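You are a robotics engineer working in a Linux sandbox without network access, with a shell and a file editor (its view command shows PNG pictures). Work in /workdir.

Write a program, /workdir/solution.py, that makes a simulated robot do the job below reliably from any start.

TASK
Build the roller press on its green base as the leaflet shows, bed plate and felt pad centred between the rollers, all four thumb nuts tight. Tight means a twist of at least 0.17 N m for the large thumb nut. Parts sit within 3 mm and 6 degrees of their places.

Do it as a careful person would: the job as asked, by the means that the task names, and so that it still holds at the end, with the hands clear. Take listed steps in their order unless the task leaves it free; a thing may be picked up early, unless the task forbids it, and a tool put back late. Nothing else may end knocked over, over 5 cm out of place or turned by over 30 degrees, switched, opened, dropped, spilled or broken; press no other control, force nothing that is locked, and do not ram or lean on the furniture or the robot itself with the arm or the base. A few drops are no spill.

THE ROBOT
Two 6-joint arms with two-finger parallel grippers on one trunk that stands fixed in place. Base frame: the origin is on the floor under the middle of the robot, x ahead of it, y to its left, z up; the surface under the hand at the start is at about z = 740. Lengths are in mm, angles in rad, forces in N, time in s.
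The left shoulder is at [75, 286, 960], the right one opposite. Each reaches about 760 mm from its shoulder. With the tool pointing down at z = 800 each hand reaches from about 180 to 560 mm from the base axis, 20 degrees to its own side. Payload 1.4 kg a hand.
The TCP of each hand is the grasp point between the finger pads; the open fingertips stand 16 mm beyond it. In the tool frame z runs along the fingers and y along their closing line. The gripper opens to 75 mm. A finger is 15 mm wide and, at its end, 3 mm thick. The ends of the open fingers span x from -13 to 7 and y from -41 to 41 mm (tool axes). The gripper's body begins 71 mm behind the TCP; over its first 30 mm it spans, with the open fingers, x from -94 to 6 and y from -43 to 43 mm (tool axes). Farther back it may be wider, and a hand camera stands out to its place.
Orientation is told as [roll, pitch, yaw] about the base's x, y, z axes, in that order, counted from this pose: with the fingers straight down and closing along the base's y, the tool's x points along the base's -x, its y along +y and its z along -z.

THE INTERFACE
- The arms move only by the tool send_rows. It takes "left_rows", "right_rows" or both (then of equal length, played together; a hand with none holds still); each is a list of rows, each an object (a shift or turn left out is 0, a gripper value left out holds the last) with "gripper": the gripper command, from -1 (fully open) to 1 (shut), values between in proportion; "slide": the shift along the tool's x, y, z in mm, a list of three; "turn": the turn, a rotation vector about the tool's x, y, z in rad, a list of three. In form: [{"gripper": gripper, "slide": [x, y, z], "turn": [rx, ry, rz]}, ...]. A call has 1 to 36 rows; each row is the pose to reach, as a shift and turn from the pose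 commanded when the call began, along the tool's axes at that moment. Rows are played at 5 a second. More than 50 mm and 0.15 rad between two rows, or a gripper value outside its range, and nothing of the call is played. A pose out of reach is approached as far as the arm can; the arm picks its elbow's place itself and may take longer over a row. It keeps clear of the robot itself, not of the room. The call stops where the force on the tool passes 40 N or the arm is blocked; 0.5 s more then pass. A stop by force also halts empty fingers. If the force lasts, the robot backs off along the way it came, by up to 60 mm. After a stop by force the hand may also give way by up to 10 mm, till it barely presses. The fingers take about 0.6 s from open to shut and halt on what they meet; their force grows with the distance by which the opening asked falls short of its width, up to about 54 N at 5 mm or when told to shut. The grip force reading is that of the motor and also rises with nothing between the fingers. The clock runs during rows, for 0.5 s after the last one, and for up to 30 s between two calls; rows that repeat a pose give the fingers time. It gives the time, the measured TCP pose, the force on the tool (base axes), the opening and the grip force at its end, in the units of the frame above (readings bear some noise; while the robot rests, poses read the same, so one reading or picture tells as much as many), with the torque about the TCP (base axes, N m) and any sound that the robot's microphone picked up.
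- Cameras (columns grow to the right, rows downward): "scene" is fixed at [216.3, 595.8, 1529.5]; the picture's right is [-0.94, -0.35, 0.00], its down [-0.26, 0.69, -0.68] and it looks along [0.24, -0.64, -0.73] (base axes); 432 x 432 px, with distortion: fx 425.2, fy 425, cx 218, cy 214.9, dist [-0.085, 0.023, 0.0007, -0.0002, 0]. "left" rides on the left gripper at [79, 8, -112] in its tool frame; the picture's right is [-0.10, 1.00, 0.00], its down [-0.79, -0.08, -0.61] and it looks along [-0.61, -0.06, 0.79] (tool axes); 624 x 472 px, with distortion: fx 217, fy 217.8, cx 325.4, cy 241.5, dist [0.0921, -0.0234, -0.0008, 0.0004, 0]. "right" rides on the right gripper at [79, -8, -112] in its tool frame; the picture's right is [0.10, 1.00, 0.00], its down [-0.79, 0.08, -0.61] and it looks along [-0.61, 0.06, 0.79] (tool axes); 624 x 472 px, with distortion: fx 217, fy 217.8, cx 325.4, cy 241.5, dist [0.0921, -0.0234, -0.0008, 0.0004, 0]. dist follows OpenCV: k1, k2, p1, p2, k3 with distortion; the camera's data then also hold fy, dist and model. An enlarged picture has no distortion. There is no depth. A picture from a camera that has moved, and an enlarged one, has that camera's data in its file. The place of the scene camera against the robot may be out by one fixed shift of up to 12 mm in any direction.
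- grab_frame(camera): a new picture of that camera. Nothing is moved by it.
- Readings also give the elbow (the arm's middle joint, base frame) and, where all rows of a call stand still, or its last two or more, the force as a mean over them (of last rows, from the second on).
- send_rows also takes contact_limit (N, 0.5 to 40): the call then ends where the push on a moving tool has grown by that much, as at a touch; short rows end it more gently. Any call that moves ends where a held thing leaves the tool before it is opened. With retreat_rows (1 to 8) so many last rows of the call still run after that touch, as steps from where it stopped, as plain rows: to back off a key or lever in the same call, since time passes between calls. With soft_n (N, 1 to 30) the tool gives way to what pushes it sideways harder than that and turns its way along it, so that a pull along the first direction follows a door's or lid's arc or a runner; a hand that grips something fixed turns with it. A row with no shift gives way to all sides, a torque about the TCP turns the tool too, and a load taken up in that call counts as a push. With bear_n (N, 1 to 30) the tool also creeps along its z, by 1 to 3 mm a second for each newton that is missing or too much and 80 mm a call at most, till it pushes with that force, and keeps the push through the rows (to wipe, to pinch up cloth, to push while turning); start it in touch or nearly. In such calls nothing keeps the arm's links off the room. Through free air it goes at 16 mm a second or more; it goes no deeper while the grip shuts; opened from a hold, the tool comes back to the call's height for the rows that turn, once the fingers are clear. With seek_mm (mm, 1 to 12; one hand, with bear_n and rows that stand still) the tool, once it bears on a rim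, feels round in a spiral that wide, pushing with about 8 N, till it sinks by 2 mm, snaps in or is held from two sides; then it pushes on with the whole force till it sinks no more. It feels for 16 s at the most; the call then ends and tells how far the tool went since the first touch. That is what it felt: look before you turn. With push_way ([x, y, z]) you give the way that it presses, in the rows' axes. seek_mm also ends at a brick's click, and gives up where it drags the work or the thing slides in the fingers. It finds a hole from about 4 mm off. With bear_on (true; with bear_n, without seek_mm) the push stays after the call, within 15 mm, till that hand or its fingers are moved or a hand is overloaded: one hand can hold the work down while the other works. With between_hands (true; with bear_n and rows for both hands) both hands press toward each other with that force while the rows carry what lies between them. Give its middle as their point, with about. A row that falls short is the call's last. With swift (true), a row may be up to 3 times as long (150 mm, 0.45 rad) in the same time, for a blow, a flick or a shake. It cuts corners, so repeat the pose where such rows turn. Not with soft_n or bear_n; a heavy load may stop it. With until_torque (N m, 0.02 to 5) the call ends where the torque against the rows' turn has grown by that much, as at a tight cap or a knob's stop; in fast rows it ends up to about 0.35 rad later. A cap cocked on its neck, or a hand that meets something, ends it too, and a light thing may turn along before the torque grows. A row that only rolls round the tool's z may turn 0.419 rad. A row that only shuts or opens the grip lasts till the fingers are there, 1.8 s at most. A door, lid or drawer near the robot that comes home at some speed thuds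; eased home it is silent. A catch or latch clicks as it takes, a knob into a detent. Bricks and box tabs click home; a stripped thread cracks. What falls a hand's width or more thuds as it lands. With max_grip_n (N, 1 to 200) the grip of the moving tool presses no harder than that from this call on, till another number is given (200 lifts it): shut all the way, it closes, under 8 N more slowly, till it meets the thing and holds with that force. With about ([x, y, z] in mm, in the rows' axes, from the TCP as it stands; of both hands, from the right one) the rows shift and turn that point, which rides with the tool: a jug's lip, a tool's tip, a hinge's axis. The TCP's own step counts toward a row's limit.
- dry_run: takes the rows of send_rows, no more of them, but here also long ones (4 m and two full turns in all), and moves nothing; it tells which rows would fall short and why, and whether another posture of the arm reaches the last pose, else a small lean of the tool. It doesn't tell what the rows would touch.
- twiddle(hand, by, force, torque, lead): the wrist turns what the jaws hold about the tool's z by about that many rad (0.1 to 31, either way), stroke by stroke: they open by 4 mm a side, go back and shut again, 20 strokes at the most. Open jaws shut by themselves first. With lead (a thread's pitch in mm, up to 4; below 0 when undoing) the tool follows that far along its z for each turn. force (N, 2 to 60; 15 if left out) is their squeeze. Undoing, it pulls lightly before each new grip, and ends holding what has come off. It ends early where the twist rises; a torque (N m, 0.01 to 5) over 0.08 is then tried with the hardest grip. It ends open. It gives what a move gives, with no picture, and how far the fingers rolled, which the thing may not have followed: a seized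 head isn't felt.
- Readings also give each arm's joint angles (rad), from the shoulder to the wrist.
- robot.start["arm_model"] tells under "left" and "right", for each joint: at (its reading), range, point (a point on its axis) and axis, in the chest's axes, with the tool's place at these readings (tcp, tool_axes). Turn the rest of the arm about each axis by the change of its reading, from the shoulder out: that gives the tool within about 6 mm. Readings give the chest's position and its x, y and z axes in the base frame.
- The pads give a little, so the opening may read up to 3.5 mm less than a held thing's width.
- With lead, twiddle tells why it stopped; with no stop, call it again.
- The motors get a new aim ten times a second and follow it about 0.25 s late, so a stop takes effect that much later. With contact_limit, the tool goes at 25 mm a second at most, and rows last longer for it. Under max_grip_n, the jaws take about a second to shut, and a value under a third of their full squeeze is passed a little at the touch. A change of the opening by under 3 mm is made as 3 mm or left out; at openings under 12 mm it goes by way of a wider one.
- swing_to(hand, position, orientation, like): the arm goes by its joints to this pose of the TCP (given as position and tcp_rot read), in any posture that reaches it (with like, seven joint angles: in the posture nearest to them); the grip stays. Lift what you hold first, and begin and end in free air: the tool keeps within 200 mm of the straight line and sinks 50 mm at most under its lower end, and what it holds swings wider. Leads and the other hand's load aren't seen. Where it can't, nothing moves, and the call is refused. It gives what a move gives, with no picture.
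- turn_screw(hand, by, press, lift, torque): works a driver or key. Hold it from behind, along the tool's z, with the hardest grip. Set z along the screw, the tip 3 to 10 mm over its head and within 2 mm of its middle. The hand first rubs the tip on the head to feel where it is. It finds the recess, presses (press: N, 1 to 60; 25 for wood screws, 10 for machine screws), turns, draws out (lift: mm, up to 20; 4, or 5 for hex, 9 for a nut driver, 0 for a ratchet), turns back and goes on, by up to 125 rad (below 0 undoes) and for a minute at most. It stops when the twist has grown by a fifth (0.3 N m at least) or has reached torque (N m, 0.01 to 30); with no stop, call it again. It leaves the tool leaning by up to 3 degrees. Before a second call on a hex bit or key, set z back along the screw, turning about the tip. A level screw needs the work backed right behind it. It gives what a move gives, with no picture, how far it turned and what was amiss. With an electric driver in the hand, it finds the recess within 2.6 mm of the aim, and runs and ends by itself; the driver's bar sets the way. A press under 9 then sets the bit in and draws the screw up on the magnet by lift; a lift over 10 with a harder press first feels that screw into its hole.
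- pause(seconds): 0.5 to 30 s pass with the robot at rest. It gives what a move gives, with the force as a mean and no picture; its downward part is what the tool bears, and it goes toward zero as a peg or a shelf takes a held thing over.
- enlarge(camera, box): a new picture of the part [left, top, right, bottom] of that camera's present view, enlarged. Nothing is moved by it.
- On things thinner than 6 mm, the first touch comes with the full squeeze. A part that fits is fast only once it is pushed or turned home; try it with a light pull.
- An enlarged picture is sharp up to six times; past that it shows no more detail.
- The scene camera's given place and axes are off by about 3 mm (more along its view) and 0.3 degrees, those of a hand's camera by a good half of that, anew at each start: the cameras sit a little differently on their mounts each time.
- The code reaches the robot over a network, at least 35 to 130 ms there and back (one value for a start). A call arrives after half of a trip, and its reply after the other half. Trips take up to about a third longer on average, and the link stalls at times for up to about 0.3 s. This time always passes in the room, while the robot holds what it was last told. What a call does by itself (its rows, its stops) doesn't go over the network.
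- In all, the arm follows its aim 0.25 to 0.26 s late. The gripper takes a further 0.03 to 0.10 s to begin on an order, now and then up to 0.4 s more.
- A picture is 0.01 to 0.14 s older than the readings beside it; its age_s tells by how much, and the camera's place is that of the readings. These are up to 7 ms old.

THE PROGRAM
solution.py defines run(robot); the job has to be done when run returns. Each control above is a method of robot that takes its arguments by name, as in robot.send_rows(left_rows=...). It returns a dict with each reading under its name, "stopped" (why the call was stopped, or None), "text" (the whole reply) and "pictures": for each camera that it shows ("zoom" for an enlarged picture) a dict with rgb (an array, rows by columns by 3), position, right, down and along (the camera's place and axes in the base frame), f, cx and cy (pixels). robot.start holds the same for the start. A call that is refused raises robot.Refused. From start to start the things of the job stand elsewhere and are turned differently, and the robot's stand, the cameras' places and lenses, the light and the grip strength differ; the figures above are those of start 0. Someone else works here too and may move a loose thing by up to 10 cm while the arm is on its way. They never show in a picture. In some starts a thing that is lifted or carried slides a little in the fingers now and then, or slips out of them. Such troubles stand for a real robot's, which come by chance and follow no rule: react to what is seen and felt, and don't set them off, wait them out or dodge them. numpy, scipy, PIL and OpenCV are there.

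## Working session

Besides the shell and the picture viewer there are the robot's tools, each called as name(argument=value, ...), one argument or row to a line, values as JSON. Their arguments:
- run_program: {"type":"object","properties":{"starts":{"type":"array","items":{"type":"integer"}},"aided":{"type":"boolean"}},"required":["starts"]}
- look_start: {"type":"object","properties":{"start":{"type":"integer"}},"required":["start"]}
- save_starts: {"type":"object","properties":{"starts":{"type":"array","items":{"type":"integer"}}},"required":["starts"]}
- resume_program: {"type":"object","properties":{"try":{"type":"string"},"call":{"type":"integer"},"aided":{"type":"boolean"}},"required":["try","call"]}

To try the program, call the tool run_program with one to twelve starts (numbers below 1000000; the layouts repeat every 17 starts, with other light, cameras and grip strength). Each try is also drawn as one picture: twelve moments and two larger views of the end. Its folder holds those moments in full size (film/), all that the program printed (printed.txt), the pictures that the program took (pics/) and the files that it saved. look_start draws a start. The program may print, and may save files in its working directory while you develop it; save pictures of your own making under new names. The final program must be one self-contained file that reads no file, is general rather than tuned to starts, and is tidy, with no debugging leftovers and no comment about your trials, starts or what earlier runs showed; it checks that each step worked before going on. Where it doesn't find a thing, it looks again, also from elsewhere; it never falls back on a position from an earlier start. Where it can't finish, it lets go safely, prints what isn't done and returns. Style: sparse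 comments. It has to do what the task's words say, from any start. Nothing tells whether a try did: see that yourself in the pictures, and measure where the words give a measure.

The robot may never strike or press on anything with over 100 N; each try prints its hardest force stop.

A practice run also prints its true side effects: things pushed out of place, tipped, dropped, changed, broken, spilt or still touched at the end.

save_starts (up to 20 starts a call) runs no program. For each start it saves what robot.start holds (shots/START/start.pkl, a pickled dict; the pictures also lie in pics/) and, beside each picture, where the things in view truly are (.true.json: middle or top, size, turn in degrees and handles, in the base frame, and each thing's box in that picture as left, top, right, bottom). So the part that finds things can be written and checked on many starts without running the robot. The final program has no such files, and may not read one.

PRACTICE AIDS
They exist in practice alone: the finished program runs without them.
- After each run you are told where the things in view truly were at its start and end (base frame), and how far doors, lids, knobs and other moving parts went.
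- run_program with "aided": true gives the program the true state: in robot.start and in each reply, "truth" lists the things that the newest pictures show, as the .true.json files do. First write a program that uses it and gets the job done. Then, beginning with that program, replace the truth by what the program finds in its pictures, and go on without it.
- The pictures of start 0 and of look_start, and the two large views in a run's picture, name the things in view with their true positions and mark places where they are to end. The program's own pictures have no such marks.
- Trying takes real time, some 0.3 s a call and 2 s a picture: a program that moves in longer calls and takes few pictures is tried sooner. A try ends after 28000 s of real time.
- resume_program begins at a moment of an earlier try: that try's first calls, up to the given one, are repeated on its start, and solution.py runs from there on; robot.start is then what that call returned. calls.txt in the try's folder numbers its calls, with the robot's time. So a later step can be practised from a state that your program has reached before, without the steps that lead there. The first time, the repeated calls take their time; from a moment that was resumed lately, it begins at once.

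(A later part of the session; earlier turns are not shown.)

```bash
cd /workdir; cat src/h_builder.py
```

```text
# ---------------------------------------------------------------- the work

# How far above its seat a part meets its guides, if these are not the studs, and how finely it is set down.
ENTRY = {DRIVE: 21, PLAIN: 13, PLATE: 6, FELT: 0}
SLOP = {DRIVE: (2, .7), PLAIN: (2, .7), PLATE: (.5, 1), FELT: (.5, .5)}


class Builder:
    def __init__(self, robot):
        self.robot, self.arms = robot, [Arm(robot, name) for name in ('left', 'right')]
        self.base = Thing(BASE, shift(500, 50, BOARD) @ turn(Z, PI / 2))
        self.bench = Bench([self.base], self.base.pose, np.array([900., 900]))
        self.built, self.missing, self.last_seen = {}, [kind for kind, _ in STEPS], []

    # Moving

    def travel(self, arm, goal, grip=None, **options):
        for other in self.arms:
            if other is not arm and np.abs(other.q - other.parked()).max() > 0.15:
                self.drive(other, other.parked(), hold=0)
        self.drive(arm, goal, grip, **options)

    def drive(self, arm, goal, grip=None, **options):
        if arm.unsure:
            arm.swing(arm.ease())
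        arm.bias = BIAS
        reason = arm.glide(arm.route(goal.clip(LOW + 0.04, HIGH - 0.04), self.bench, grip), grip=grip, **options)
        if reason:
            raise Trouble(f'the {arm.name} arm did not get there: {reason}')

    def look_at(self, points, distance):
        """Brings a camera over these points; gives its arm, if either can."""
        for arm in sorted(self.arms, key=lambda a: a.side * (30 - points[:, Y].mean())):
            for q in arm.vantages(points, self.bench, distance)[:1]:
                self.travel(arm, q, 75)
                return arm

    # Looking

    def find_base(self):
        pose = spot_base(lambda points: scene_view(self.robot, points))
        for x, y in itertools.product((480, 380), (50, 200, -100)):
            if pose is None:
                arm = self.look_at(np.array([[x, y, BOARD]]), 380)
                pose = arm and spot_base(arm.look)
        if pose is None:
            raise Trouble('the base is nowhere to be seen')
        self.move_base(pose)

    def move_base(self, pose):
        self.base.pose = shift(*pose[:2, 3], BOARD) @ turn(Z, heading(pose))
        for part, seat in self.built.items():
            part.pose = self.base.pose @ seat

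    def calibrate(self):
        """Learns the faults of the arms from sights of the base."""
        sights = []
        for arm in self.arms:
            seen = 0
            for q in calibration_poses(arm, self.base.pose, 14):
                self.travel(arm, q, hold=3)
                view = arm.look(carry(self.base.pose, BASE_CORNERS), margin=40 if seen < 2 else 12)
                reach, roll, keep = ((0.22, 0.2, 6), (0.15, 0.2, 6), (0.15, 0.04, 3), (0.07, 0.04, 3))[min(seen, 3)]
                fit = max((Fit([view], BASE.shape, T) for T in sweep(view, BASE.shape, self.base.pose, reach * view.f, roll, keep=keep)),
                          key=lambda f: f.score, default=None)
                if fit and fit.score > 0.62:
                    sights.append(sight(arm, view, fit))
                    self.base.pose, misses = calibrate(self.arms, self.base.pose, sights)
                    seen += 1
                note('    calib', arm.name, fit and fit.score)
                if seen == 9:
                    break
            if seen < 6:
                raise Trouble(f'the {arm.name} camera does not make out the base')
        note(' misses', misses.max(), self.base.pose[:3, 3], heading(self.base.pose))

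    def lookouts(self):
        offsets = [(60, 100), (-130, 100), (-130, 320), (40, 320)]
        return [self.base.pose[:3, 3] + [x, side * y, 0] for side in (-1, 1) for x, y in offsets]

    def survey(self):
        """Finds the board and all parts."""
        views, places = {arm: [] for arm in self.arms}, self.lookouts()
        for place in places:
            arm = self.look_at(place[None], 370)
            if arm:
                views[arm].append(arm.look())
        votes = 0
        for arm, mine in views.items():
            arm.wood = wood_colour(mine, self.base.pose)
            for view in mine:
                view.wood = arm.wood
                votes += wood_votes(view, self.base.pose)
        self.bench.board, self.bench.half = board_outline(votes)
        self.search(places[::-1])

    def search(self, places):
        """Looks for the missing parts: at these places, where there are hints, then all over the table."""
        bench, hints, visits = self.bench, [], []
        P = grid(BOARD, 90).reshape(-1, 3)
        rest = sorted(P[bench.inward(P) > -55], key=lambda p: norm(p - places[0]))
        places, rest = [(p[None], None) for p in places], [(p[None], None) for p in self.lookouts()] + [(p[None], p) for p in rest]
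        while self.missing:
            open_hints = [(rating, t) for rating, t in hints if t.kind in self.missing
                          and sum(norm(t.pose[:3, 3] - p) < 25 for p in visits) < 2
                          and min(u.gap(t.kind, t.pose, 3) for u in bench.things) > -4]
            if places:
                points, blind = places.pop(0)
            elif open_hints:
                thing = max(open_hints, key=lambda h: h[0])[1]
                points, blind = carry(thing.pose, thing.kind.corners), thing.pose[:3, 3]
                visits.append(blind)
            elif rest:
                points, blind = rest.pop(0)
            else:
                raise Trouble('not found: ' + ', '.join(kind.name for kind in self.missing))
            note('  look', points.mean(0), blind is not None, [k.name[:7] for k in self.missing[:5]], len(self.missing))
            arm = self.look_at(points, 340 if blind is None else 290)
            if arm:
                scan(arm.look(), lambda points: arm.look(points, detail=2.2), bench, self.missing, hints, blind)

    def refit(self, arm, part):
        """Fits a part that should lie where it was last seen."""
        kind = part.kind
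        view = arm.look(carry(part.pose, kind.corners * (1 + 12 / kind.half)), detail=1.3 * kind.detail)
        view = view.coarser(1.3 * kind.detail * norm(part.pose[:3, 3] - view.eye) / view.f)
        others = blockers(view, [t for t in self.bench.things if t is not part])
        fit = settle(view, part, others, 10)
        rating = judge(view, kind, fit.pose, others)[0]
        show(view, kind, fit, others, 'refit')
        note('   refit', fit.score, rating, (fit.pose - part.pose)[:3, 3], to_vector(inv(part.pose) @ fit.pose)[3:])
        return fit.pose if max(rating, fit.score - 0.2) > LIKELY else None

    def inspect(self, arm, skew=0.):
        """Fits the held part where it sits in the fingers."""
        kind, T = arm.held.kind, arm.tool() @ arm.held.pose
        view = arm.look(carry(T, kind.corners * (1 + 8 / kind.half)), detail=1.5 * kind.detail)
        view = view.coarser(1.5 * kind.detail * norm(T[:3, 3] - view.eye) / view.f)
        tool = arm.tool()
        T, pivot = tool @ arm.held.pose, tool @ shift(*PADS)
        doubt = np.array([0.3 + 5 * abs(skew), 0.5, 0.3, 0.012, 0.02, 0.012 + 0.2 * abs(skew)])
        fit = Fit([view], kind.shape, T, doubt, about=pivot)
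        slid = pivot @ turn(Y, np.linspace(-0.3, 0.3, 13)) @ inv(pivot) @ T
        for U in search(view, kind.shape, [*slid, *spun(T, np.linspace(0, -skew, 5), pads(tool))], 7, keep=3):
            other = Fit([view], kind.shape, U, doubt * [6, 2, 6, 1, 4, 1], guess=T, about=pivot)
            fit = other if other.score > fit.score + 0.05 else fit
        show(view, kind, fit, (), 'held')
        note('   held', fit.score, *np.split(to_vector(inv(T) @ fit.pose), 2), arm.width)
        if fit.score > 0.45:
            arm.held.pose = inv(tool) @ fit.pose

    def sight_base(self, arm, part=None):
        """Where the base is, as this hand sees it from here, and that view."""
        B = self.base.pose
        view = arm.look(carry(B, BASE_CORNERS))
        others = blockers(view, [t for t in self.bench.things if t is not self.base] + [part] * bool(part))
        for poses, reach, doubt in (([B], 7, [2, 2, 1.5, .005, .005, .008]),
                                    (spun(B, np.linspace(-.2, .2, 11)), 40, [30, 30, 1.5, .005, .005, .2])):
            fit = max((Fit([view], BASE.shape, T, doubt, others, guess=B)
                       for T in search(view, BASE.shape, poses, reach, others, 2) + [B]), key=lambda f: f.score)
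            show(view, BASE, fit, others, 'base')
            note('   base', fit.score, *np.split(to_vector(inv(B) @ fit.pose), 2))
            if fit.score > 0.5:
                if norm(carry(fit.pose, BASE.corners) - carry(B, BASE.corners), axis=1).max() > 6:
                    self.move_base(fit.pose)
                return fit.pose, view
        self.base.flat = False
        raise Trouble('the base is not where it was')

    # Handling

    def take_off(self, part):
        """Takes a part off the bench's list; its stand stays."""
        self.bench.things.remove(part)
        kind, p = part.kind, part.pose[:3, 3]
        if kind in PROPPED and 1 < p[Z] - BOARD - kind.half[Z] < 14:
            stand = PROPPED[kind]
            self.bench.things.append(Thing(stand, shift(*p[:2], BOARD + stand.half[Z]) @ turn(Z, heading(part.pose))))

    def lose(self, part):
        self.missing.append(part.kind)
        self.last_seen.append(np.r_[part.pose[:2, 3], BOARD])

    def pick(self, arm, part, grasp, width, opening, skew):
        kind = part.kind

        def tool():
            return spun(part.pose @ grasp, skew, pads(part.pose @ grasp))

        self.travel(arm, arm.solve(lifted(tool(), HOVER)), opening)
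        pose = self.refit(arm, part)
        if pose is None:
            self.take_off(part)
            self.lose(part)
            raise Trouble(f'the {kind.name} is not where it was')
        part.pose = pose
        T, tip = tool(), np.array([0, 0, 12.])
        above = carry(pose, kind.cloud[:, :3])[:, Z].max() - carry(T, hand_points(opening))[:, Z].min() + 4
        across = np.clip((opening - width) / 8, 0.4, 1.5)
        arm.glide(arm.solve(lifted(T, np.array([HOVER - 10, above]))), step=20)
        arm.align(lifted(T, above), tip, [across, 1.5, 3, .03, .03, .02], heading(T, Y))
        arm.line(T, step=12)
        arm.align(T, tip, [2, 2, 1.2, .04, .04, .04], tries=3)
        arm.grip(0, max_grip_n=kind.squeeze)
        note('   gripped', arm.width, arm.get('gripper_force'), *np.split(to_vector(inv(T) @ arm.tool()), 2))
        self.take_off(part)
        if not -4 < arm.width - width < 3 + 25 * abs(skew):
            arm.grip(opening)
            self.lose(part)
            raise Trouble(f'the fingers missed the {kind.name}')
        held = inv(grasp)
        held[[X, Z], 3] = (inv(arm.tool()) @ T @ held)[[X, Z], 3]
        arm.held, arm.load, arm.pinch = Thing(kind, held), kind.mass, min(arm.width, width)
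        arm.line(raised(arm.tool(), HOVER), step=20)
        self.inspect(arm, skew)

    def release(self, arm, part, opening, height):
        part.pose, part.flat = arm.tool() @ arm.held.pose, True
        arm.held, arm.load = None, 0.
        self.bench.things.append(part)
        arm.grip(opening)
        T = arm.tool()
        arm.glide(arm.solve(raised(T, np.linspace(0, height, 6)[1:])), step=16)

    def set_down(self, arm, part, T, opening):
        """Lowers the tool to a pose at which the held part stands on the board, and lets go."""
        arm.line(T, step=12)
        arm.align(T, arm.held.pose[:3, 3], [5, 5, 1, .03, .03, .2], tries=3)
        level = T @ arm.held.pose
        self.release(arm, part, opening, HOVER)
        part.pose = shift(*(part.pose - level)[:2, 3], self.bench.sunk(part.kind, level)) @ level

    def put(self, arm, part, stop, choice):
        """Sets the held part down on the board."""
        place = stop.pose @ part.kind.twins[stop.twins[choice]]
        self.travel(arm, arm.solve(raised(place @ inv(arm.held.pose), HOVER)))
        self.inspect(arm)
        self.set_down(arm, part, place @ inv(arm.held.pose), stop.openings[choice])

    def mount(self, arm, part, stop, choice, seat):
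        """Brings the held part to its seat on the base."""
        kind, seat = part.kind, seat @ part.kind.twins[stop.twins[choice]]
        top = STUD_TOP + kind.half[Z] - seat[Z, 3]
        entry, bottom = max(ENTRY.get(kind, top), stop.drop), np.r_[0, 0, -kind.half[Z]] @ seat[:3, :3]
        slop = np.array([.45, .45, 2.5, .015, .015, 0.5 if kind in (SPACER, NUT) else .01])

        def tool(height):
            return raised(B @ seat, height) @ inv(arm.held.pose)

        def height():
            return carry(inv(B) @ arm.tool() @ arm.held.pose, bottom)[Z] + kind.half[Z] - seat[Z, 3]

        def off():
            return to_vector(inv(B @ seat) @ arm.tool() @ arm.held.pose)[:2]

        def enter(aside):
            dip = jacobian(chain(arm.q + arm.faults[0]), carry(inv(arm.foot) @ arm.tool(), point))[:3, 1]
            sight = unit((carry(arm.tool(), point) - arm.camera()[:3, 3])[:2])
            over = shift(*(4 * dip[:2] / dip[Z] + aside * sight)) @ tool(entry + 4)
            miss = arm.align(over, point, slop)
            check(self, arm, part, 'aligned')
            goal = max(entry - 9, stop.drop)
            arm.nudge(np.array([0, (goal - height()) / dip[Z], 0, 0, 0, 0]))
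            note('   entered', miss, height() - entry, off())
            if goal + 3 < height() > entry - 5:
                self.wiggle(arm, shift(*aside * sight) @ tool(height() - 7), point, kind not in (SPACER, NUT))
                note('   WIGGLED', height() - entry, off())
            while height() < goal + 6 and goal > stop.drop:
                goal = max(goal - (12 if height() > entry - 7 else 32), stop.drop)
                arm.line(tool(goal), step=14)
                if height() > goal + 6:
                    self.wiggle(arm, tool(max(goal - 2, height() - 12)), point, kind not in (SPACER, NUT))
                    arm.line(tool(goal), step=14)
                    note('   WIGGLED again', goal, height(), off())
            return height() < stop.drop + min(6, entry - stop.drop - 2)

        B = self.base.pose
        self.travel(arm, arm.solve(tool(top + 22)))
        for aside in (0, 2, -2, 0, 4, -4):
            arm.line(tool(top + 6), step=12)
            self.inspect(arm)
            B, _ = self.sight_base(arm, Thing(kind, arm.tool() @ arm.held.pose))
            point = carry(arm.held.pose, bottom)
            if entry < top or norm(off()) > 6:
                arm.line(tool(top + 6), step=12)
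                arm.align(tool(top + 6), point, 2.5 * slop, tries=2)
                arm.line(tool(entry + 4 * (entry > stop.drop)), step=12)
            if entry == stop.drop or enter(aside):
                break
        else:
            raise Trouble(f'the {kind.name} does not go to its seat')
        if kind in SLOP:
            arm.align(tool(max(stop.drop, 2)), point, np.r_[SLOP[kind], 1.5, .02, .02, .02], heading(B))
< truncated lines 294-301 >
...t = np.linspace(0, 6 * PI, 37)[1:]
        r = np.minimum(1 + t / 4.5, 4)
        path = shift(r * np.cos(t), r * np.sin(t)) @ spun(T, 0.025 * twist * np.sin(2.4 * t), carry(T, point))
        arm.glide(arm.solve(path), step=3.2)

    def measure(self, arm, part, view, B):
        """The pose on the base of a part that sits near its seat, or None if the view doesn't tell."""
        kind, T = part.kind, B @ inv(self.base.pose) @ part.pose
        others = [(t.kind.shape, B @ inv(self.base.pose) @ t.pose, 0.3) for t in (self.base, *self.built) if t is not part]
        doubt = [8, 8, .05, .001, .001, .1] if kind in (PLATE, FELT) else [1.5, 1.5, 1.5, .03, .03, .03]
        fit = max((Fit([view], kind.shape, U, doubt, others, guess=T) for U in [T] + search(view, kind.shape, [T], 8, others, 2)),
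                  key=lambda f: f.score)
        show(view, kind, fit, others, 'verify')
        note('   measure', fit.score, fit.count, *np.split(to_vector(inv(T) @ fit.pose), 2))
        return inv(B) @ fit.pose if fit.score > 0.45 and fit.count > 15 else None

    def verify(self, arm, part, seat):
        """Makes sure that a part sits on the base."""
        kind, meant, place = part.kind, inv(self.base.pose) @ part.pose, None
        for attempt in range(3):
            if attempt:
                arm = self.look_at(carry(part.pose, kind.corners), 240) or arm
            B, view = self.sight_base(arm)
            place = self.measure(arm, part, view, B)
            if place is not None and norm((place - meant)[:3, 3]) < (15 if kind in (PLATE, FELT) else 3):
                self.built[part] = seat
                return
        if place is None:
            self.bench.things.remove(part)
            self.lose(part)
        else:
            part.pose = self.base.pose @ place
        raise Trouble(f'the {kind.name} is not in its place')

    def centre(self):
        """Measures the plate and the felt from above and shifts them till both lie in the middle."""
        sheets = [t for t in self.built if t.kind in (PLATE, FELT)]
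        for attempt in range(6):
            arm = self.look_at(carry(self.base.pose, np.array([(x, y, 63) for x in (-95, -60, 60, 95) for y in (-20, 0, 20)])), 260)
            if arm is None:
                raise Trouble('no sight of the plate')
            B, view = self.sight_base(arm)
            for part in sheets[::-1]:
                place = self.measure(arm, part, view, B)
                if place is None:
                    raise Trouble(f'the {part.kind.name} is not to be made out')
                part.pose = self.base.pose @ place
                note('  sheet', place[:3, 3], np.sin(heading(place)))
                check(self, arm, part, 'centre')
            astray = [t for t in sheets if norm((t.pose - self.base.pose)[:2, 3]) > 1.7 + 0.15 * attempt
                      or abs(np.sin(heading(t.pose) - heading(self.base.pose))) > 0.07]
            if not astray:
                return
            self.adjust(astray[0])
        raise Trouble('the plate and the felt are not centred')

    def adjust(self, part):
        """Shifts a sheet that lies on the press to the middle, by what was measured."""
        kind, top = part.kind, STUD_TOP + 15 - self.built[part][Z, 3]
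        start = Stop(self.arms, self.bench, part, part.pose, np.linspace(0, top, 5))
        cost, moves = cheapest(start, [start], [], kind.risks)
        note(' adjust', cost, describe(moves))
        if not moves:
            raise Trouble(f'no way to shift the {kind.name}')
        arm, _, choice = moves[0][:3]
        opening, width = start.openings[choice], start.widths[choice]
        place, G = (inv(self.base.pose) @ T for T in (part.pose, start.tools[choice]))
        seat = shift(0, 0, place[Z, 3]) @ turn(Z, PI * (place[X, X] < 0))
        if kind is FELT:
            G = raised(G, place[Z, 3] - kind.half[Z] - carry(G, hand_points(width))[:, Z].min())
        self.travel(arm, arm.solve(raised(self.base.pose @ G, top)), opening)
        B, tip = self.sight_base(arm)[0], np.array([0, 0, 12.])
        arm.glide(arm.solve(raised(B @ G, np.linspace(top, 0, 6))), step=16)
        for _ in range(4):
            arm.align(B @ G, tip, [1.5, 1, .6, .03, .03, .02], heading(B), 5)
            arm.grip(0, max_grip_n=kind.squeeze)
            note('   gripped', arm.width, *np.split(to_vector(inv(B @ G) @ arm.tool()), 2))
            if -3 < arm.width - width < 0.8:
                held = inv(G) @ place
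                held[[X, Z], 3] = (inv(arm.tool()) @ B @ place)[[X, Z], 3]
                arm.load = kind.mass
                T = raised(B @ seat @ inv(held), 1.5)
                arm.line(T)
                arm.align(T, held[:3, 3], np.r_[SLOP[kind], 1, .02, .02, .02], heading(B))
                note('   moved', *np.split(to_vector(inv(B @ seat) @ arm.tool() @ held), 2))
                break
            G = raised(G, 1.7 * np.sign(arm.width - width))
            arm.grip(opening)
        arm.load, part.pose = 0., self.base.pose @ seat
        arm.grip(opening)
        arm.glide(arm.solve(raised(arm.tool(), np.linspace(0, top, 6)[1:])), step=16)

    def convey(self, parts, goals):
        """Takes one of these parts the cheapest way to one of its goals. Gives the last move, which is still to be ended."""
        kind = parts[0].kind
        for relayed in (False, True):
            cost, moves, part = min((plan(self.arms, self.bench, t, goals(t), relayed) + (t,) for t in parts), key=lambda p: p[0])
            if cost < GOOD.get(kind, 6):
                break
        note(' plan', cost, part.pose[:3, 3], describe(moves))
        if not moves:
            self.fetch(parts)
            raise Trouble(f'the {kind.name} lay awkwardly')
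        for arm, start, taking, stop, leaving in moves:
            part.pose = part.pose @ kind.twins[start.twins[taking]]
            self.pick(arm, part, *start.pinch(taking))
            if stop is moves[-1][3]:
                return arm, part, stop, leaving
            self.put(arm, part, stop, leaving)

    def fetch(self, parts):
        """Takes one of these parts any way it can and lays it in the open."""
        cost, arm, pinch, part = min((odd_grasp(self.arms, self.bench, t) + (t,) for t in parts), key=lambda g: g[0])
        if arm is None:
            raise Trouble(f'no way to take the {part.kind.name}')
        note(' fetch', cost, arm.name, pinch[1:], np.degrees(np.arccos(-(part.pose @ pinch[0])[Z, Z])), arm.solve(part.pose @ pinch[0])[2])
        self.pick(arm, part, *pinch)
        self.lay_down(arm)

    def deliver(self, kind, seat):
        """Takes a loose part of this kind to a seat."""
        loose = [t for t in self.bench.things if t.kind is kind and t not in self.built]
        arm, part, stop, choice = self.convey(loose, lambda t: seat_stops(self.arms, self.bench, t, self.base.pose, seat))
        self.mount(arm, part, stop, choice, seat)
        self.verify(arm, part, seat)

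    def tighten(self, nut):
        """Runs a nut down stroke by stroke and pulls it tight."""
        nut.pose = self.base.pose @ self.built[nut]
        arm, tools = strokes(self.arms, self.bench, nut)
        if arm is None:
            raise Trouble('no room to turn a nut')
        self.travel(arm, arm.solve(raised(tools[0], 35)), 40)
        B, _ = self.sight_base(arm)
        tools = shift(*(B @ self.built[nut] - nut.pose)[:3, 3]) @ tools
        arm.line(raised(tools[0], 3), step=12)
        swing, turned = STROKE_STEP * (len(tools) - 1), 0.
        note(' strokes', arm.name, swing, round(np.degrees(np.arccos(-tools[0, Z, Z]))))
        while turned < 80:
            lift = 3 * max(0, 1 - turned / 33)
            arm.grip(0, max_grip_n=40)
            if abs(arm.width - 22.5) > 2.5:
                raise Trouble('the fingers missed a nut')
            arm.load = -0.25 * (turned < 3)
            reason = arm.glide(arm.solve(raised(tools[1:], lift - 0.5)), step=90, swift=True, hold=1, until_torque=0.18)
            arm.load = 0.
            at = np.abs(to_vector(inv(tools) @ arm.tool())[:, 3:]).sum(1).argmin()
            turned += STROKE_STEP * at
            note('    stroke', turned, arm.width, carry(inv(nut.pose) @ arm.tool() @ inv(tools[0]), nut.pose[:3, 3]), arm.get('torque'), reason and reason[-70:-40])
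            check(self, arm, nut, 'turned')
            arm.grip(40)
            arm.glide(arm.solve(raised(tools[max(at - 1, 0)::-1], lift + 0.5)), step=110, swift=True, hold=1)
            if reason and self.pull_tight(arm, tools[:5]):
                break
        arm.line(raised(arm.tool(), 40), step=16)
        if turned >= 80:
            raise Trouble('a nut does not get tight')

    def pull_tight(self, arm, tools):
        """Turns a nut on till the fingers slip, and tells whether the twist was enough."""
        for squeeze in (40, 200):
            arm.grip(0, max_grip_n=squeeze)
            arm.glide(arm.solve(tools[1:]), step=25, hold=3)
            twist = arm.get('torque')[Z]
            note('    pull', squeeze, arm.get('torque'), ((arm.aim - arm.ease()) * 1000).round())
            arm.grip(40)
            arm.glide(arm.solve(tools[-2::-1]))
            if not 0.2 < twist < 0.34:
                break
        return twist > 0.28

    def draw_near(self):
        """Slides the base nearer with both hands, if it stands far off."""
        goal = site(self.arms, self.bench, self.base)
        note(' site', goal is not None and (goal - self.base.pose)[:2, 3])
        if goal is None:
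            return
        reserved = sweeping(self.base, goal)
        for part in in_the_way(self.bench, self.base, goal):
            self.put(*self.convey([part], lambda t: resting_stops(self.arms, self.bench, t, t.kind.rests[:1], reserved)))
        B, grips = self.base.pose, {arm: wall_grip(arm, self.bench, self.base, goal) for arm in self.arms}
        if any(G is None for G in grips.values()):
            return
        for arm, G in grips.items():
            (self.drive if arm.side < 0 else self.travel)(arm, arm.solve(raised(B @ G, 80)), 28)
            T = self.sight_base(arm)[0] @ G
            arm.glide(arm.solve(raised(T, np.array([60, 40, 22]))), step=20)
            arm.align(raised(T, 22), [0, 0, 12.], [1.5, 1.5, 3, .03, .03, .03], tries=3)
            arm.line(T, step=12)
            arm.grip(0, max_grip_n=200)
            if abs(arm.width - 9.6) > 3:
                raise Trouble('the fingers missed the wall of the base')
            grips[arm] = inv(B) @ arm.tool()

        def lead(poses, load):
            aims = {}
            for arm, G in grips.items():
                arm.load, q = load, arm.solve(poses @ G)
                aims[arm] = (q + arm.droop(q) + LAG * np.tanh((q[-1] - arm.q) / 0.005))[np.r_[:len(q), -1, -1]]
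            perform(aims)
            return between(*(arm.tool() @ inv(G) for arm, G in grips.items()), 0.5)

        now = lead(raised(B, np.linspace(0, 5, 4)), 0.9)
        now = lead(raised(between(B, goal, np.linspace(0, 1, 22)), 5), 0.9)
        self.move_base(now)
        lead(raised(self.base.pose, np.zeros(2)), 0.)
        perform({arm: [arm.ease()] * 3 for arm in grips}, 28, 1)
        for arm in grips:
            arm.line(raised(arm.tool(), 80), step=20)
        self.drive(arm, arm.parked())
        arm = self.look_at(carry(self.base.pose, BASE_CORNERS), 300)
        self.move_base(self.sight_base(arm)[0])
        note(' slid', (self.base.pose - B)[:2, 3])

    def recover(self):
        """Gets the hands clear and empty after a trouble, and finds what has gone astray."""
        for arm in self.arms:
            if arm.held and not arm.pinch:
                self.lose(Thing(arm.held.kind, arm.tool() @ arm.held.pose))
                arm.held = None
            if not arm.held:
                arm.load = 0.
                arm.grip(max(arm.width + 6, 16))
            T = arm.tool()
            rise = BOARD + STUD_TOP + 50 - carry(T, hand_points(arm.width))[:, Z].min()
            if rise > 5:
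                arm.glide(arm.solve(raised(T, np.linspace(0, rise, 8)[1:])), step=20)
            arm.unsure = True
        for arm in self.arms:
            if arm.held:
                self.lay_down(arm)
        if not self.base.flat:
            self.find_base()
            self.base.flat = True
        if self.missing:
            self.search(self.last_seen or self.lookouts())
            self.last_seen = []

    def lay_down(self, arm):
        """Puts the held part on a free spot, on the side that is now lowest."""
        kind, now = arm.held.kind, arm.tool() @ arm.held.pose
        ups = (np.array(kind.rests)[:, None] @ kind.twins)[..., Z, :3].reshape(-1, 3)
        up = now[:3, :3] @ ups[(ups @ now[Z, :3]).argmax()]
        now = to_pose(np.r_[0, 0, 0, np.cross(up, AXES[Z]) * np.arccos(min(up[Z], 1)) / max(norm(up[:2]), 1e-9)]) @ now
        low = min((carry(now, kind.cloud[:, :3])[:, Z] - kind.cloud[:, 3]).min(),
                  carry(now @ inv(arm.held.pose), hand_points(arm.width + 12))[:, Z].min() - 1)
        spots = free_spots(self.bench, arm.held, self.bench.things) or [np.array([380, 250 * arm.side, BOARD])]
        P = np.array([shift(*(spot + [0, 0, now[Z, 3] - low + 0.5])) @ turn(Z, yaw) @ frame(now[:3, :3])
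                      for spot in spots for yaw in np.arange(12) * PI / 6])
        T = P @ inv(arm.held.pose)
        gaps = np.minimum(clearance(T, 75, self.bench.things), np.min([t.gap(kind, P, 3) for t in self.bench.things], 0))
        T = T[(strain(arm, T) + strain(arm, raised(T, HOVER)) + np.maximum(20 - gaps, 0)).argmin()]
        self.travel(arm, arm.solve(raised(T, HOVER)))
        self.set_down(arm, Thing(kind, now), T, min(arm.width + 12, 75))

    def persist(self, step, *arguments, tries=5):
        """Does a step, and again after a trouble."""
        for attempt in range(tries):
            note('STEP', step.__name__, getattr(arguments[0], 'name', '') if arguments else '', max(a.reply['clock'] for a in self.arms))
            try:
                if attempt:
                    self.recover()
                return step(*arguments)
            except Trouble as trouble:
                note(' TROUBLE', trouble)
                if attempt == tries - 1:
                    raise

    def prepare(self):
        for arm in self.arms:
            arm.swing(arm.parked())
        self.bench.clutter = 90
        self.find_base()
        self.calibrate()
        self.survey()
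        self.bench.clutter = 0

    def build(self):
        if not self.built:
            self.persist(self.draw_near)
        flip = turn(Z, PI * (self.base.pose[X, Y] < 0))
        for kind, seat in STEPS[len(self.built):]:
            self.persist(self.deliver, kind, flip @ seat)
            if kind in (PLATE, FELT, PLAIN):
                self.persist(self.centre)
            if kind is NUT:
                self.persist(self.tighten, list(self.built)[-1])
        for arm in self.arms:
            self.drive(arm, arm.parked())
```

```bash
cd /workdir; sed -n 226,245p src/h_builder.py; cat src/e_arm.py
```

```text
        """Lowers the tool to a pose at which the held part stands on the board, and lets go."""
        arm.line(T, step=12)
        arm.align(T, arm.held.pose[:3, 3], [5, 5, 1, .03, .03, .2], tries=3)
        level = T @ arm.held.pose
        self.release(arm, part, opening, HOVER)
        part.pose = shift(*(part.pose - level)[:2, 3], self.bench.sunk(part.kind, level)) @ level

    def put(self, arm, part, stop, choice):
        """Sets the held part down on the board."""
        place = stop.pose @ part.kind.twins[stop.twins[choice]]
        self.travel(arm, arm.solve(raised(place @ inv(arm.held.pose), HOVER)))
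        self.inspect(arm)
        self.set_down(arm, part, place @ inv(arm.held.pose), stop.openings[choice])

    def mount(self, arm, part, stop, choice, seat):
        """Brings the held part to its seat on the base."""
        kind, seat = part.kind, seat @ part.kind.twins[stop.twins[choice]]
        top = STUD_TOP + kind.half[Z] - seat[Z, 3]
        entry, bottom = max(ENTRY.get(kind, top), stop.drop), np.r_[0, 0, -kind.half[Z]] @ seat[:3, :3]
        slop = np.array([.45, .45, 2.5, .015, .015, 0.5 if kind in (SPACER, NUT) else .01])
# ---------------------------------------------------------------- the arms

# Faults of an arm: joint offsets, sag, play, the camera's seat and the foot's seat.
FAULTS = np.array([[0] * 6, [0, .6e-3, .8e-3, 5e-3, 11e-3, 0], [-3e-3, -1.2e-3, -.5e-3, -.5e-3, -1.5e-3, -1.1e-3],
                   [0] * 6, [0, 0, 0, 0, -.013, 0]])
FAULT_DOUBT = np.array([[.06] * 6, [1e-5, 1e-3, 1e-3, 3e-3, 5e-3, 1e-5], [1e-3] * 6,
                        [2, 2, 2, .005, .005, .005], [3, 3, 10, .008, .008, .002]])


LAG, BIAS = np.array([5, 20, 15, 12, 13.5, 10]) / 1000, np.array([0, 0, -2, -2, 0, 0]) / 1000
RNG = np.random.default_rng(0)
STICKING, RUN_UP = np.array([[2.2, 3.5, 4.5, 2.5, 2.2, 2], [6, 0, 0, 8, 9, 9]]) / 1000
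STIFFNESS = np.array([80, 80, 80, 11, 11, 10.])
SHELF = Shape().box([-200, -435, 765], [168, 435, 868])
CAMERA_POINTS = np.vstack([np.linspace((20, 0, -124), (98, y, z), 4) for y in (-12, 12) for z in (-108, -134)])


def picture_pose(picture):
    u, _, v = np.linalg.svd(np.array([picture[k] for k in ('right', 'down', 'along')]).T)
    return frame(u @ v, picture['position'])


def enlarged(robot, camera, pose, points=None, margin=8, most=6):
    """A picture that holds these points."""
    lens = robot.start['pictures'][camera]
    size = np.array(lens['rgb'].shape[1::-1])
    middle, half = size / 2, size / 2
    if points is not None:
        C = carry(inv(pose), points)
        xy = C[:, :2] / np.maximum(C[:, 2:], 10)
        r2 = np.minimum((xy * xy).sum(1, keepdims=True), 3)
        bent = xy * (1 + lens['dist'][0] * r2 + lens['dist'][1] * r2 * r2)
        uv = np.clip(bent * lens['f'] + [lens['cx'], lens['cy']], 0, size)
        half = size / 2 * np.clip(((np.ptp(uv, axis=0) + 2 * margin) / size).max(), 1 / most, 1)
        middle = np.clip((uv.min(0) + uv.max(0)) / 2, half, size - half)
    return robot.enlarge(camera=camera, box=np.r_[middle - half, middle + half].round().astype(int).tolist())['pictures']['zoom']


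def scene_view(robot, points=None):
    picture = enlarged(robot, 'scene', picture_pose(robot.start['pictures']['scene']), points)
    return View(picture, picture_pose(picture))


class Arm:
    def __init__(self, robot, name):
        self.robot, self.name, self.side = robot, name, 1 if name == 'left' else -1
        points = np.array(robot.start['arm_model'][name]['point']) + robot.start['chest position']
        self.foot = shift(points[0, X], points[0, Y], points[1, Z])
        self.faults, self.way, self.aim = FAULTS.copy(), np.zeros(6), None
        self.load, self.unsure, self.held, self.pinch, self.wood = 0., True, None, 0., None
        self.lag, self.bias, self.q = LAG, BIAS, np.zeros(6)
        self.note(robot.start)
        self.mount = inv(self.read_pose()) @ picture_pose(robot.start['pictures'][name])
        self.aim = self.q

    def get(self, key):
        return self.reply[f'{self.name}_{key}']

    def read_pose(self):
        return frame(Rotation.from_euler('xyz', self.get('tcp_rot')).as_matrix(), self.get('position')) @ DOWN

    def note(self, reply):
        self.reply, self.before = reply, self.q
        self.q, self.width = joints(inv(self.foot) @ self.read_pose()), self.get('gripper_width')
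        if self.aim is not None:
            self.way = np.tanh((self.aim - self.q) / 0.003)

    def tool(self, q=None, way=None, faults=None):
        """Where the tool truly is at these readings."""
        q, way = (self.q, self.way) if q is None else (q, 0 if way is None else way)
        f = self.faults if faults is None else faults
        true = q + f[..., 0, :] + f[..., 1, :] * own_weight(q) + f[..., 2, :] * way
        return self.foot @ to_pose(f[..., 4, :]) @ chain(true)[6]

    def camera(self, q=None, way=None, faults=None):
        f = self.faults if faults is None else faults
        return self.tool(q, way, f) @ to_pose(f[..., 3, :]) @ self.mount

    def solve(self, T, sag=True):
        """The readings at which the tool truly has this pose."""
        q = joints(inv(self.foot @ to_pose(self.faults[4])) @ T)
        stretched = q[..., 2] < 0.26
        q = q - self.faults[0] - (self.faults[1] * own_weight(q) if sag else 0)
        q[..., 2] = np.where(stretched, 0, q[..., 2])
        return q

    def parked(self):
        return self.solve(shift(270, 440 * self.side, 1010) @ turn(Z, 0.5 * self.side) @ turn(Y, -0.3) @ DOWN)

    def room(self, q, width):
        """How far these postures stay from the robot's own shelf and upper arm."""
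        F = chain(q)
        P = carry(F[6], np.vstack([hand_points(width)[32:], CAMERA_POINTS]))
        upper = carry(inv(F[1]), P)
        upper[..., Z] -= np.clip(upper[..., Z], -70, 264)
        return np.minimum(SHELF.distance(P + self.foot[:3, 3]), norm(upper, axis=-1) - 45).min(-1)

    def allows(self, q, margin=0.05, width=75):
        ok = slack(q) > margin
        ok[ok] = self.room(q[ok], width) > 100 * margin
        return ok

    def play(self, aims, grip=None, **options):
        return perform({self: aims}, grip, **options)

    def swing(self, q):
        T = self.foot @ chain(q)[6]
        reply = self.robot.swing_to(hand=self.name, position=T[:3, 3].tolist(),
                                    orientation=Rotation.from_matrix((T @ DOWN)[:3, :3]).as_euler('xyz').tolist())
        self.aim, self.unsure = q, False
        self.note(reply)

    def droop(self, q):
        """What the aims must have beyond the readings to carry the load."""
        F, at = chain(q), self.held.pose[:3, 3] if self.held else np.zeros(3)
        return self.bias + 9.81e-3 * self.load * jacobian(F, carry(F[6], at))[..., Z, :] / STIFFNESS

    def glide(self, path, step=38, hold=2, **options):
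        """Follows a path of readings, starting and ending gently; the aims lead by the joints' friction."""
        path = np.vstack([self.q, path])
        path = path[:1 + max(1, np.argmin(np.r_[slack(path[1:]) > 0, False]))].clip(LOW, HIGH)
        fine = np.vstack([np.linspace(a, b, 9)[:-1] for a, b in zip(path, path[1:])] + [path[-1]])
        T = chain(fine)[6]
        d = to_vector(inv(T[:-1]) @ T[1:])
        run = np.r_[0, np.cumsum(np.maximum(norm(d[:, :3], axis=1), norm(d[:, 3:], axis=1) * 290) / step + 1e-9)]
        n = int(np.ceil(run[-1] + 1.2))
        pace = np.minimum(1, np.minimum(0.5 + 0.5 * np.arange(n), 0.3 + 0.4 * np.arange(n)[::-1]))
        while pace.sum() < run[-1]:
            pace = np.insert(pace, n // 2, 1)
        at = np.cumsum(pace) / pace.sum() * run[-1]
        aims, last, way = [], self.q, np.zeros(6)
        for q in np.array([np.interp(at, run, c) for c in fine.T]).T:
            moves = np.abs(q - last) > 0.0015
            way, last = np.where(moves, np.sign(q - last), way), np.where(moves, q, last)
            aims.append(q + self.lag * way + self.droop(q))
        return self.play(aims + [aims[-1]] * hold, **options)

    def line(self, T, start=None, **options):
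        start = self.tool() if start is None else start
        return self.glide(self.solve(between(start, T, np.linspace(0, 1, 5)[1:])), **options)

    def ease(self):
        """Aims at which no joint is about to move."""
        return self.q + self.droop(self.q)

    def grip(self, opening, **options):
        """Eases the arm, then moves the fingers."""
        self.play([self.ease()] * 3, opening, grip_row=1, **options)

    def nudge(self, change):
        """Moves some joints by small angles and leaves the others at ease."""
        way = np.sign(change)
        back = way * (self.lag + RUN_UP) * (np.abs(change) < 0.7 * RUN_UP)
        stuck = (np.abs(self.q - self.before) < 0.003) * (back == 0)
        lag = np.clip(stuck * way * (self.aim - self.ease()) - 0.5 * np.abs(change), self.lag, 2 * LAG)
        return self.play([self.ease() - back] * 2 * bool(back.any()) + [self.ease() + change + way * lag] * 2)

    def learn(self):
        """Learns the friction and the load of the joints that have just moved freely, from where they came to rest."""
        strain, moved = self.aim - self.ease(), self.q - self.before
        way = np.sign(moved) * (np.abs(moved) > 0.004) * (moved * strain > -0.4 * np.abs(moved) * LAG)
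        excess = np.clip(way * strain - np.abs(way) * self.lag, -0.012, 0.012)
        self.bias, self.lag = self.bias + 0.45 * way * excess, np.clip(self.lag + 0.15 * excess, 0.6 * LAG, 1.6 * LAG)

    def align(self, goal, point, slop, yaw=0., tries=9):
        """Brings the tool to a pose in small steps. slop: what may remain at a point of the tool, in axes turned by yaw."""
        subsets = np.array(list(itertools.product((0, 1), repeat=6)))
        weights = np.kron(np.eye(2), turn(Z, -yaw)[:3, :3]) / np.array(slop)[:, None]
        for k in range(tries + 1):
            self.learn()
            T = self.tool()
            miss = weights @ np.r_[carry(goal, point) - carry(T, point), to_vector(goal @ inv(T))[3:]]
            note('      align', (miss * slop * [1, 1, 1, 1000, 1000, 1000]).round(1), '%.1f' % norm(miss), ((self.aim - self.ease()) * 1000).round(), (self.bias * 1000).round())
            if norm(miss) < 1.4 + 0.12 * k or k == tries:
                return norm(miss)
            J = weights @ jacobian(chain(self.q + self.faults[0]), carry(inv(self.foot) @ T, point))
            A = J * subsets[:, None]
            steps = (np.linalg.pinv(A, 1e-6) @ miss) * subsets
            steps = np.where(np.abs(steps) < 0.0015, 0, steps)
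            left = ((miss - steps @ J.T) ** 2).sum(1) + (steps != 0) @ ((J * STICKING) ** 2).sum(0)
            left[~steps.any(1)] = NEVER
            note('         step', (steps[left.argmin()] * 1000).round(1))
            self.nudge(steps[left.argmin()])

    def route(self, goal, bench, width=None):
        """A path of readings to the goal that keeps the hand and what it holds well clear."""
        ends, width = np.array([self.q, goal]), max(self.width, width or 0)

        def gaps(T):
            gap = bench.clearance(T, width)
            if self.held:
                P = carry(T @ self.held.pose, self.held.kind.cloud[::4, :3])
                gap = np.min([gap, (P[..., Z] - bench.ground(P)).min(1)]
                             + [t.kind.shape.distance(carry(inv(t.pose), P)).min(1) for t in bench.things
                                if norm(P[:, 0] - t.pose[:3, 3], axis=1).min() < t.kind.radius + 2 * self.held.kind.radius + 30], 0)
            return gap

        least = gaps(self.tool(ends)) - 2
        for k in range(120):
            lift = RNG.uniform(0, min(0.7, 0.06 * k), (2, 1))
            vias = ends + lift * ([0, -0.8, -0.2, 0.5, 0, 0] + RNG.normal(0, 0.35, (2, 6)))
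            vias = np.clip(vias + RNG.uniform(0, 0.4, (2, 1)) * (ends[::-1] - ends), LOW + 0.06, HIGH - 0.06)
            path = np.vstack([ends[0], vias, ends[1]])
            q = np.vstack([np.linspace(a, b, int(np.abs(b - a).max() / 0.05) + 2) for a, b in zip(path, path[1:])])
            T = self.tool(q)
            away = norm(T[:, None, :3, 3] - T[[0, -1], :3, 3], axis=2)
            if self.allows(q[1:], 0.01, width).all() and (gaps(T) >= np.minimum(26, (least + 0.25 * away).min(1))).all():
                return path[1:]
        raise Trouble(f'no free way for the {self.name} arm')

    def look(self, points=None, margin=8, detail=9.):
        """A view that holds these points, with no more than so many pixels to the millimetre."""
        lens, pose = self.robot.start['pictures'][self.name], self.camera()
        most = 1 if points is None else np.clip(detail * norm(points.mean(0) - pose[:3, 3]) / lens['f'], 1, 6)
        picture = enlarged(self.robot, self.name, pose, points, margin, most)
        self.q = joints(inv(self.foot) @ picture_pose(picture) @ inv(self.mount))
        return View(picture, self.camera(), [(hand_shape(self.width), self.tool(), 1.5)], self.wood)

    def vantages(self, points, bench, distance):
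        """Postures in which the camera has a free sight of some points, the nearest and steepest first."""
        n, middle = 6000, points.mean(0)
        spot = turn(Y, RNG.uniform(-.35, .35, n)) @ turn(X, RNG.uniform(.4, .6, n))
        lean = RNG.uniform(0, 0.7, n)
        eye = (shift(*middle) @ turn(Z, RNG.uniform(-PI, PI, n)) @ turn(Y, lean) @ shift(0, 0, distance * RNG.uniform(.9, 1.1, n))
               @ turn(X, PI) @ turn(Z, RNG.uniform(-PI, PI, n)))
        T = eye @ inv(spot) @ inv(self.mount)
        q = self.solve(T)
        good = np.flatnonzero(self.allows(q, 0.15) & (T[:, Z, Z] < -0.4) & (q[:, 2] > 0.9))
        good = good[np.argsort(2 * lean[good] + np.abs(q[good] - self.q).max(1))][:150]
        good = good[bench.clearance(T[good], 75) > 28]
        hidden = hand_shape(75).hides(self.mount[:3, 3], carry(inv(T[good]), points).reshape(-1, 3), 4)
        hidden = hidden.reshape(-1, len(points))
        for thing in bench.things:
            if 0 < thing.kind.shape.distance(carry(inv(thing.pose), middle)) < 90:
                own = carry(inv(thing.pose), points)
                for row, place in zip(hidden, carry(inv(thing.pose), eye[good, :3, 3])):
                    row |= thing.kind.shape.hides(place, own)
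        return q[good[np.argsort(hidden.sum(1), kind='stable')]]


def perform(aims, grip=None, grip_row=0, **options):
    """Sends the arms' joint aims as rows. Gives the reason if they were not all played."""
    path = np.array([np.vstack([arm.aim, q]) for arm, q in aims.items()])
    T = chain(path)[6]
    d = to_vector(inv(T[:, :-1]) @ T[:, 1:])
    size = np.maximum(norm(d[..., :3], axis=2) / 47, norm(d[..., 3:], axis=2) / 0.142).max(0)
    parts = (size / (3 if options.get('swift') else 1) + 1).astype(int)
    aims = {arm: np.vstack([np.linspace(a, b, n + 1)[1:] for a, b, n in zip(q, q[1:], parts)])
            for arm, q in zip(aims, path)}
    for i in range(0, parts.sum(), 36):
        for arm, q in aims.items():
            rows = [{'slide': v[:3].tolist(), 'turn': v[3:].tolist()}
                    for v in to_vector(inv(chain(arm.aim)[6]) @ chain(q[i:i + 36])[6])]
            if grip is not None and i == 0:
                rows[parts[:grip_row].sum()]['gripper'] = float(np.clip(1 - grip / 37.5, -1, 1))
            options[arm.name + '_rows'] = rows
        reply = arm.robot.send_rows(**options)
        short = any('out of reach' in key for key in reply)
        reason = reply['stopped'] or short and 'a pose was out of reach'
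        for arm, q in aims.items():
            arm.aim = q[i + len(rows) - 1]
            arm.note(reply)
            if reason:
                note('  STOPPED', reason, short and [k for k in reply if 'reach' in k],short and reply['text'][-400:])
                arm.aim, arm.unsure = arm.q, arm.unsure or short
            if arm.held and (arm.width < arm.pinch - 4 or 'left the tool' in str(reason)):
                arm.pinch = 0.
                raise Trouble(f'the {arm.held.kind.name} slipped out of the fingers')
        if reason:
            return reason


def calibrate(arms, base, sights):
    """Fits the arms' faults and the base's place to the sights of the base. Gives the base's pose."""
    def misses(z):
        place = base @ shift(10 * z[:, 0], 10 * z[:, 1], 0) @ turn(Z, 0.05 * z[:, 2])
        out = [z]
        for k, arm in enumerate(arms):
            mine = [s[1:] for s in sights if s[0] is arm]
            if mine:
                q, way, seen, weight = (np.array(c) for c in zip(*mine))
                faults = FAULTS + FAULT_DOUBT * z[:, None, 3 + 30 * k:33 + 30 * k].reshape(-1, 1, 5, 6)
                e = to_vector(inv(arm.camera(q, way, faults) @ seen) @ place[:, None])
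                out.append((weight @ e[..., None]).reshape(len(z), -1))
        return np.hstack(out), place[0]

    z = np.concatenate([np.zeros(3)] + [((arm.faults - FAULTS) / FAULT_DOUBT).ravel() for arm in arms])
    for k in range(7):
        r, place = misses(np.vstack([z, z + 1e-4 * np.eye(len(z))]))
        J, trust = (r[1:] - r[0]).T / 1e-4, np.ones(r.shape[1])
        if k > 2:
            trust[len(z):] = np.repeat(1 / (1 + (r[0, len(z):].reshape(-1, 6) ** 2).sum(1) / 40), 6)
        z = z - np.linalg.solve(J.T @ (J * trust[:, None]), J.T @ (trust * r[0]))
    for k, arm in enumerate(arms):
        arm.faults = FAULTS + FAULT_DOUBT * z[3 + 30 * k:33 + 30 * k].reshape(5, 6)
    return place, norm(r[0, len(z):].reshape(-1, 6), axis=1)


def sight(arm, view, fit):
    spread = inv(fit.info + 1e-4 * np.eye(6)) + np.diag(np.square([.25, .25, .25, .0012, .0012, .0012]))
    return arm, arm.q, arm.way, inv(view.pose) @ fit.pose, np.linalg.cholesky(inv(spread)).T


def calibration_poses(arm, base, count):
    """Postures that show the base and tell most about the arm's faults, in the order of a short tour."""
    rng, n = np.random.default_rng(0), 12000
    spot = turn(Y, rng.uniform(-.35, .35, n)) @ turn(X, rng.uniform(.5, .62, n))
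    eye = (turn(Z, rng.uniform(-PI, PI, n)) @ turn(Y, rng.uniform(.15, .95, n)) @ shift(0, 0, rng.uniform(230, 340, n))
           @ turn(X, PI) @ turn(Z, rng.uniform(-PI, PI, n)))
    T = shift(*carry(base, [0, 0, 50])) @ eye @ inv(spot) @ inv(arm.mount)
    q, corners = arm.solve(T), carry(T, HAND_CORNERS)
    q = q[arm.allows(q, 0.15) & (corners[..., Z].min(1) > BOARD + 170) & (corners[..., X].min(1) > 170)
          & (arm.side * corners[..., Y].min(1) > -130) & (T[:, 2, 2] < -0.5) & (q[:, 2] > 1.15)][:300]
    nudged = FAULTS + FAULT_DOUBT * np.vstack([np.zeros(30), 1e-3 * np.eye(30)]).reshape(-1, 1, 5, 6)
    C = arm.camera(q, 0, nudged)
    J = np.moveaxis(to_vector(inv(base) @ C[1:] @ inv(C[0]) @ base) / 1e-3 / [.4, .4, .4, .002, .002, .002], 0, -1)
    info, tour = np.eye(30), [arm.q]
    for _ in range(count):
        gain = np.linalg.slogdet(np.eye(6) + J @ inv(info) @ np.swapaxes(J, 1, 2))[1]
        best = (gain - 0.6 * np.abs(q - tour[-1]).max(1)).argmax()
        info = info + J[best].T @ J[best]
        tour.append(q[best])
        q, J = np.delete(q, best, 0), np.delete(J, best, 0)
    return tour[1:]


BASE_CORNERS = np.array([(x, y, 0) for x in (-105, 105) for y in (-58, 58)] + [(x, y, STUD_TOP) for x, y in STUDS])
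```

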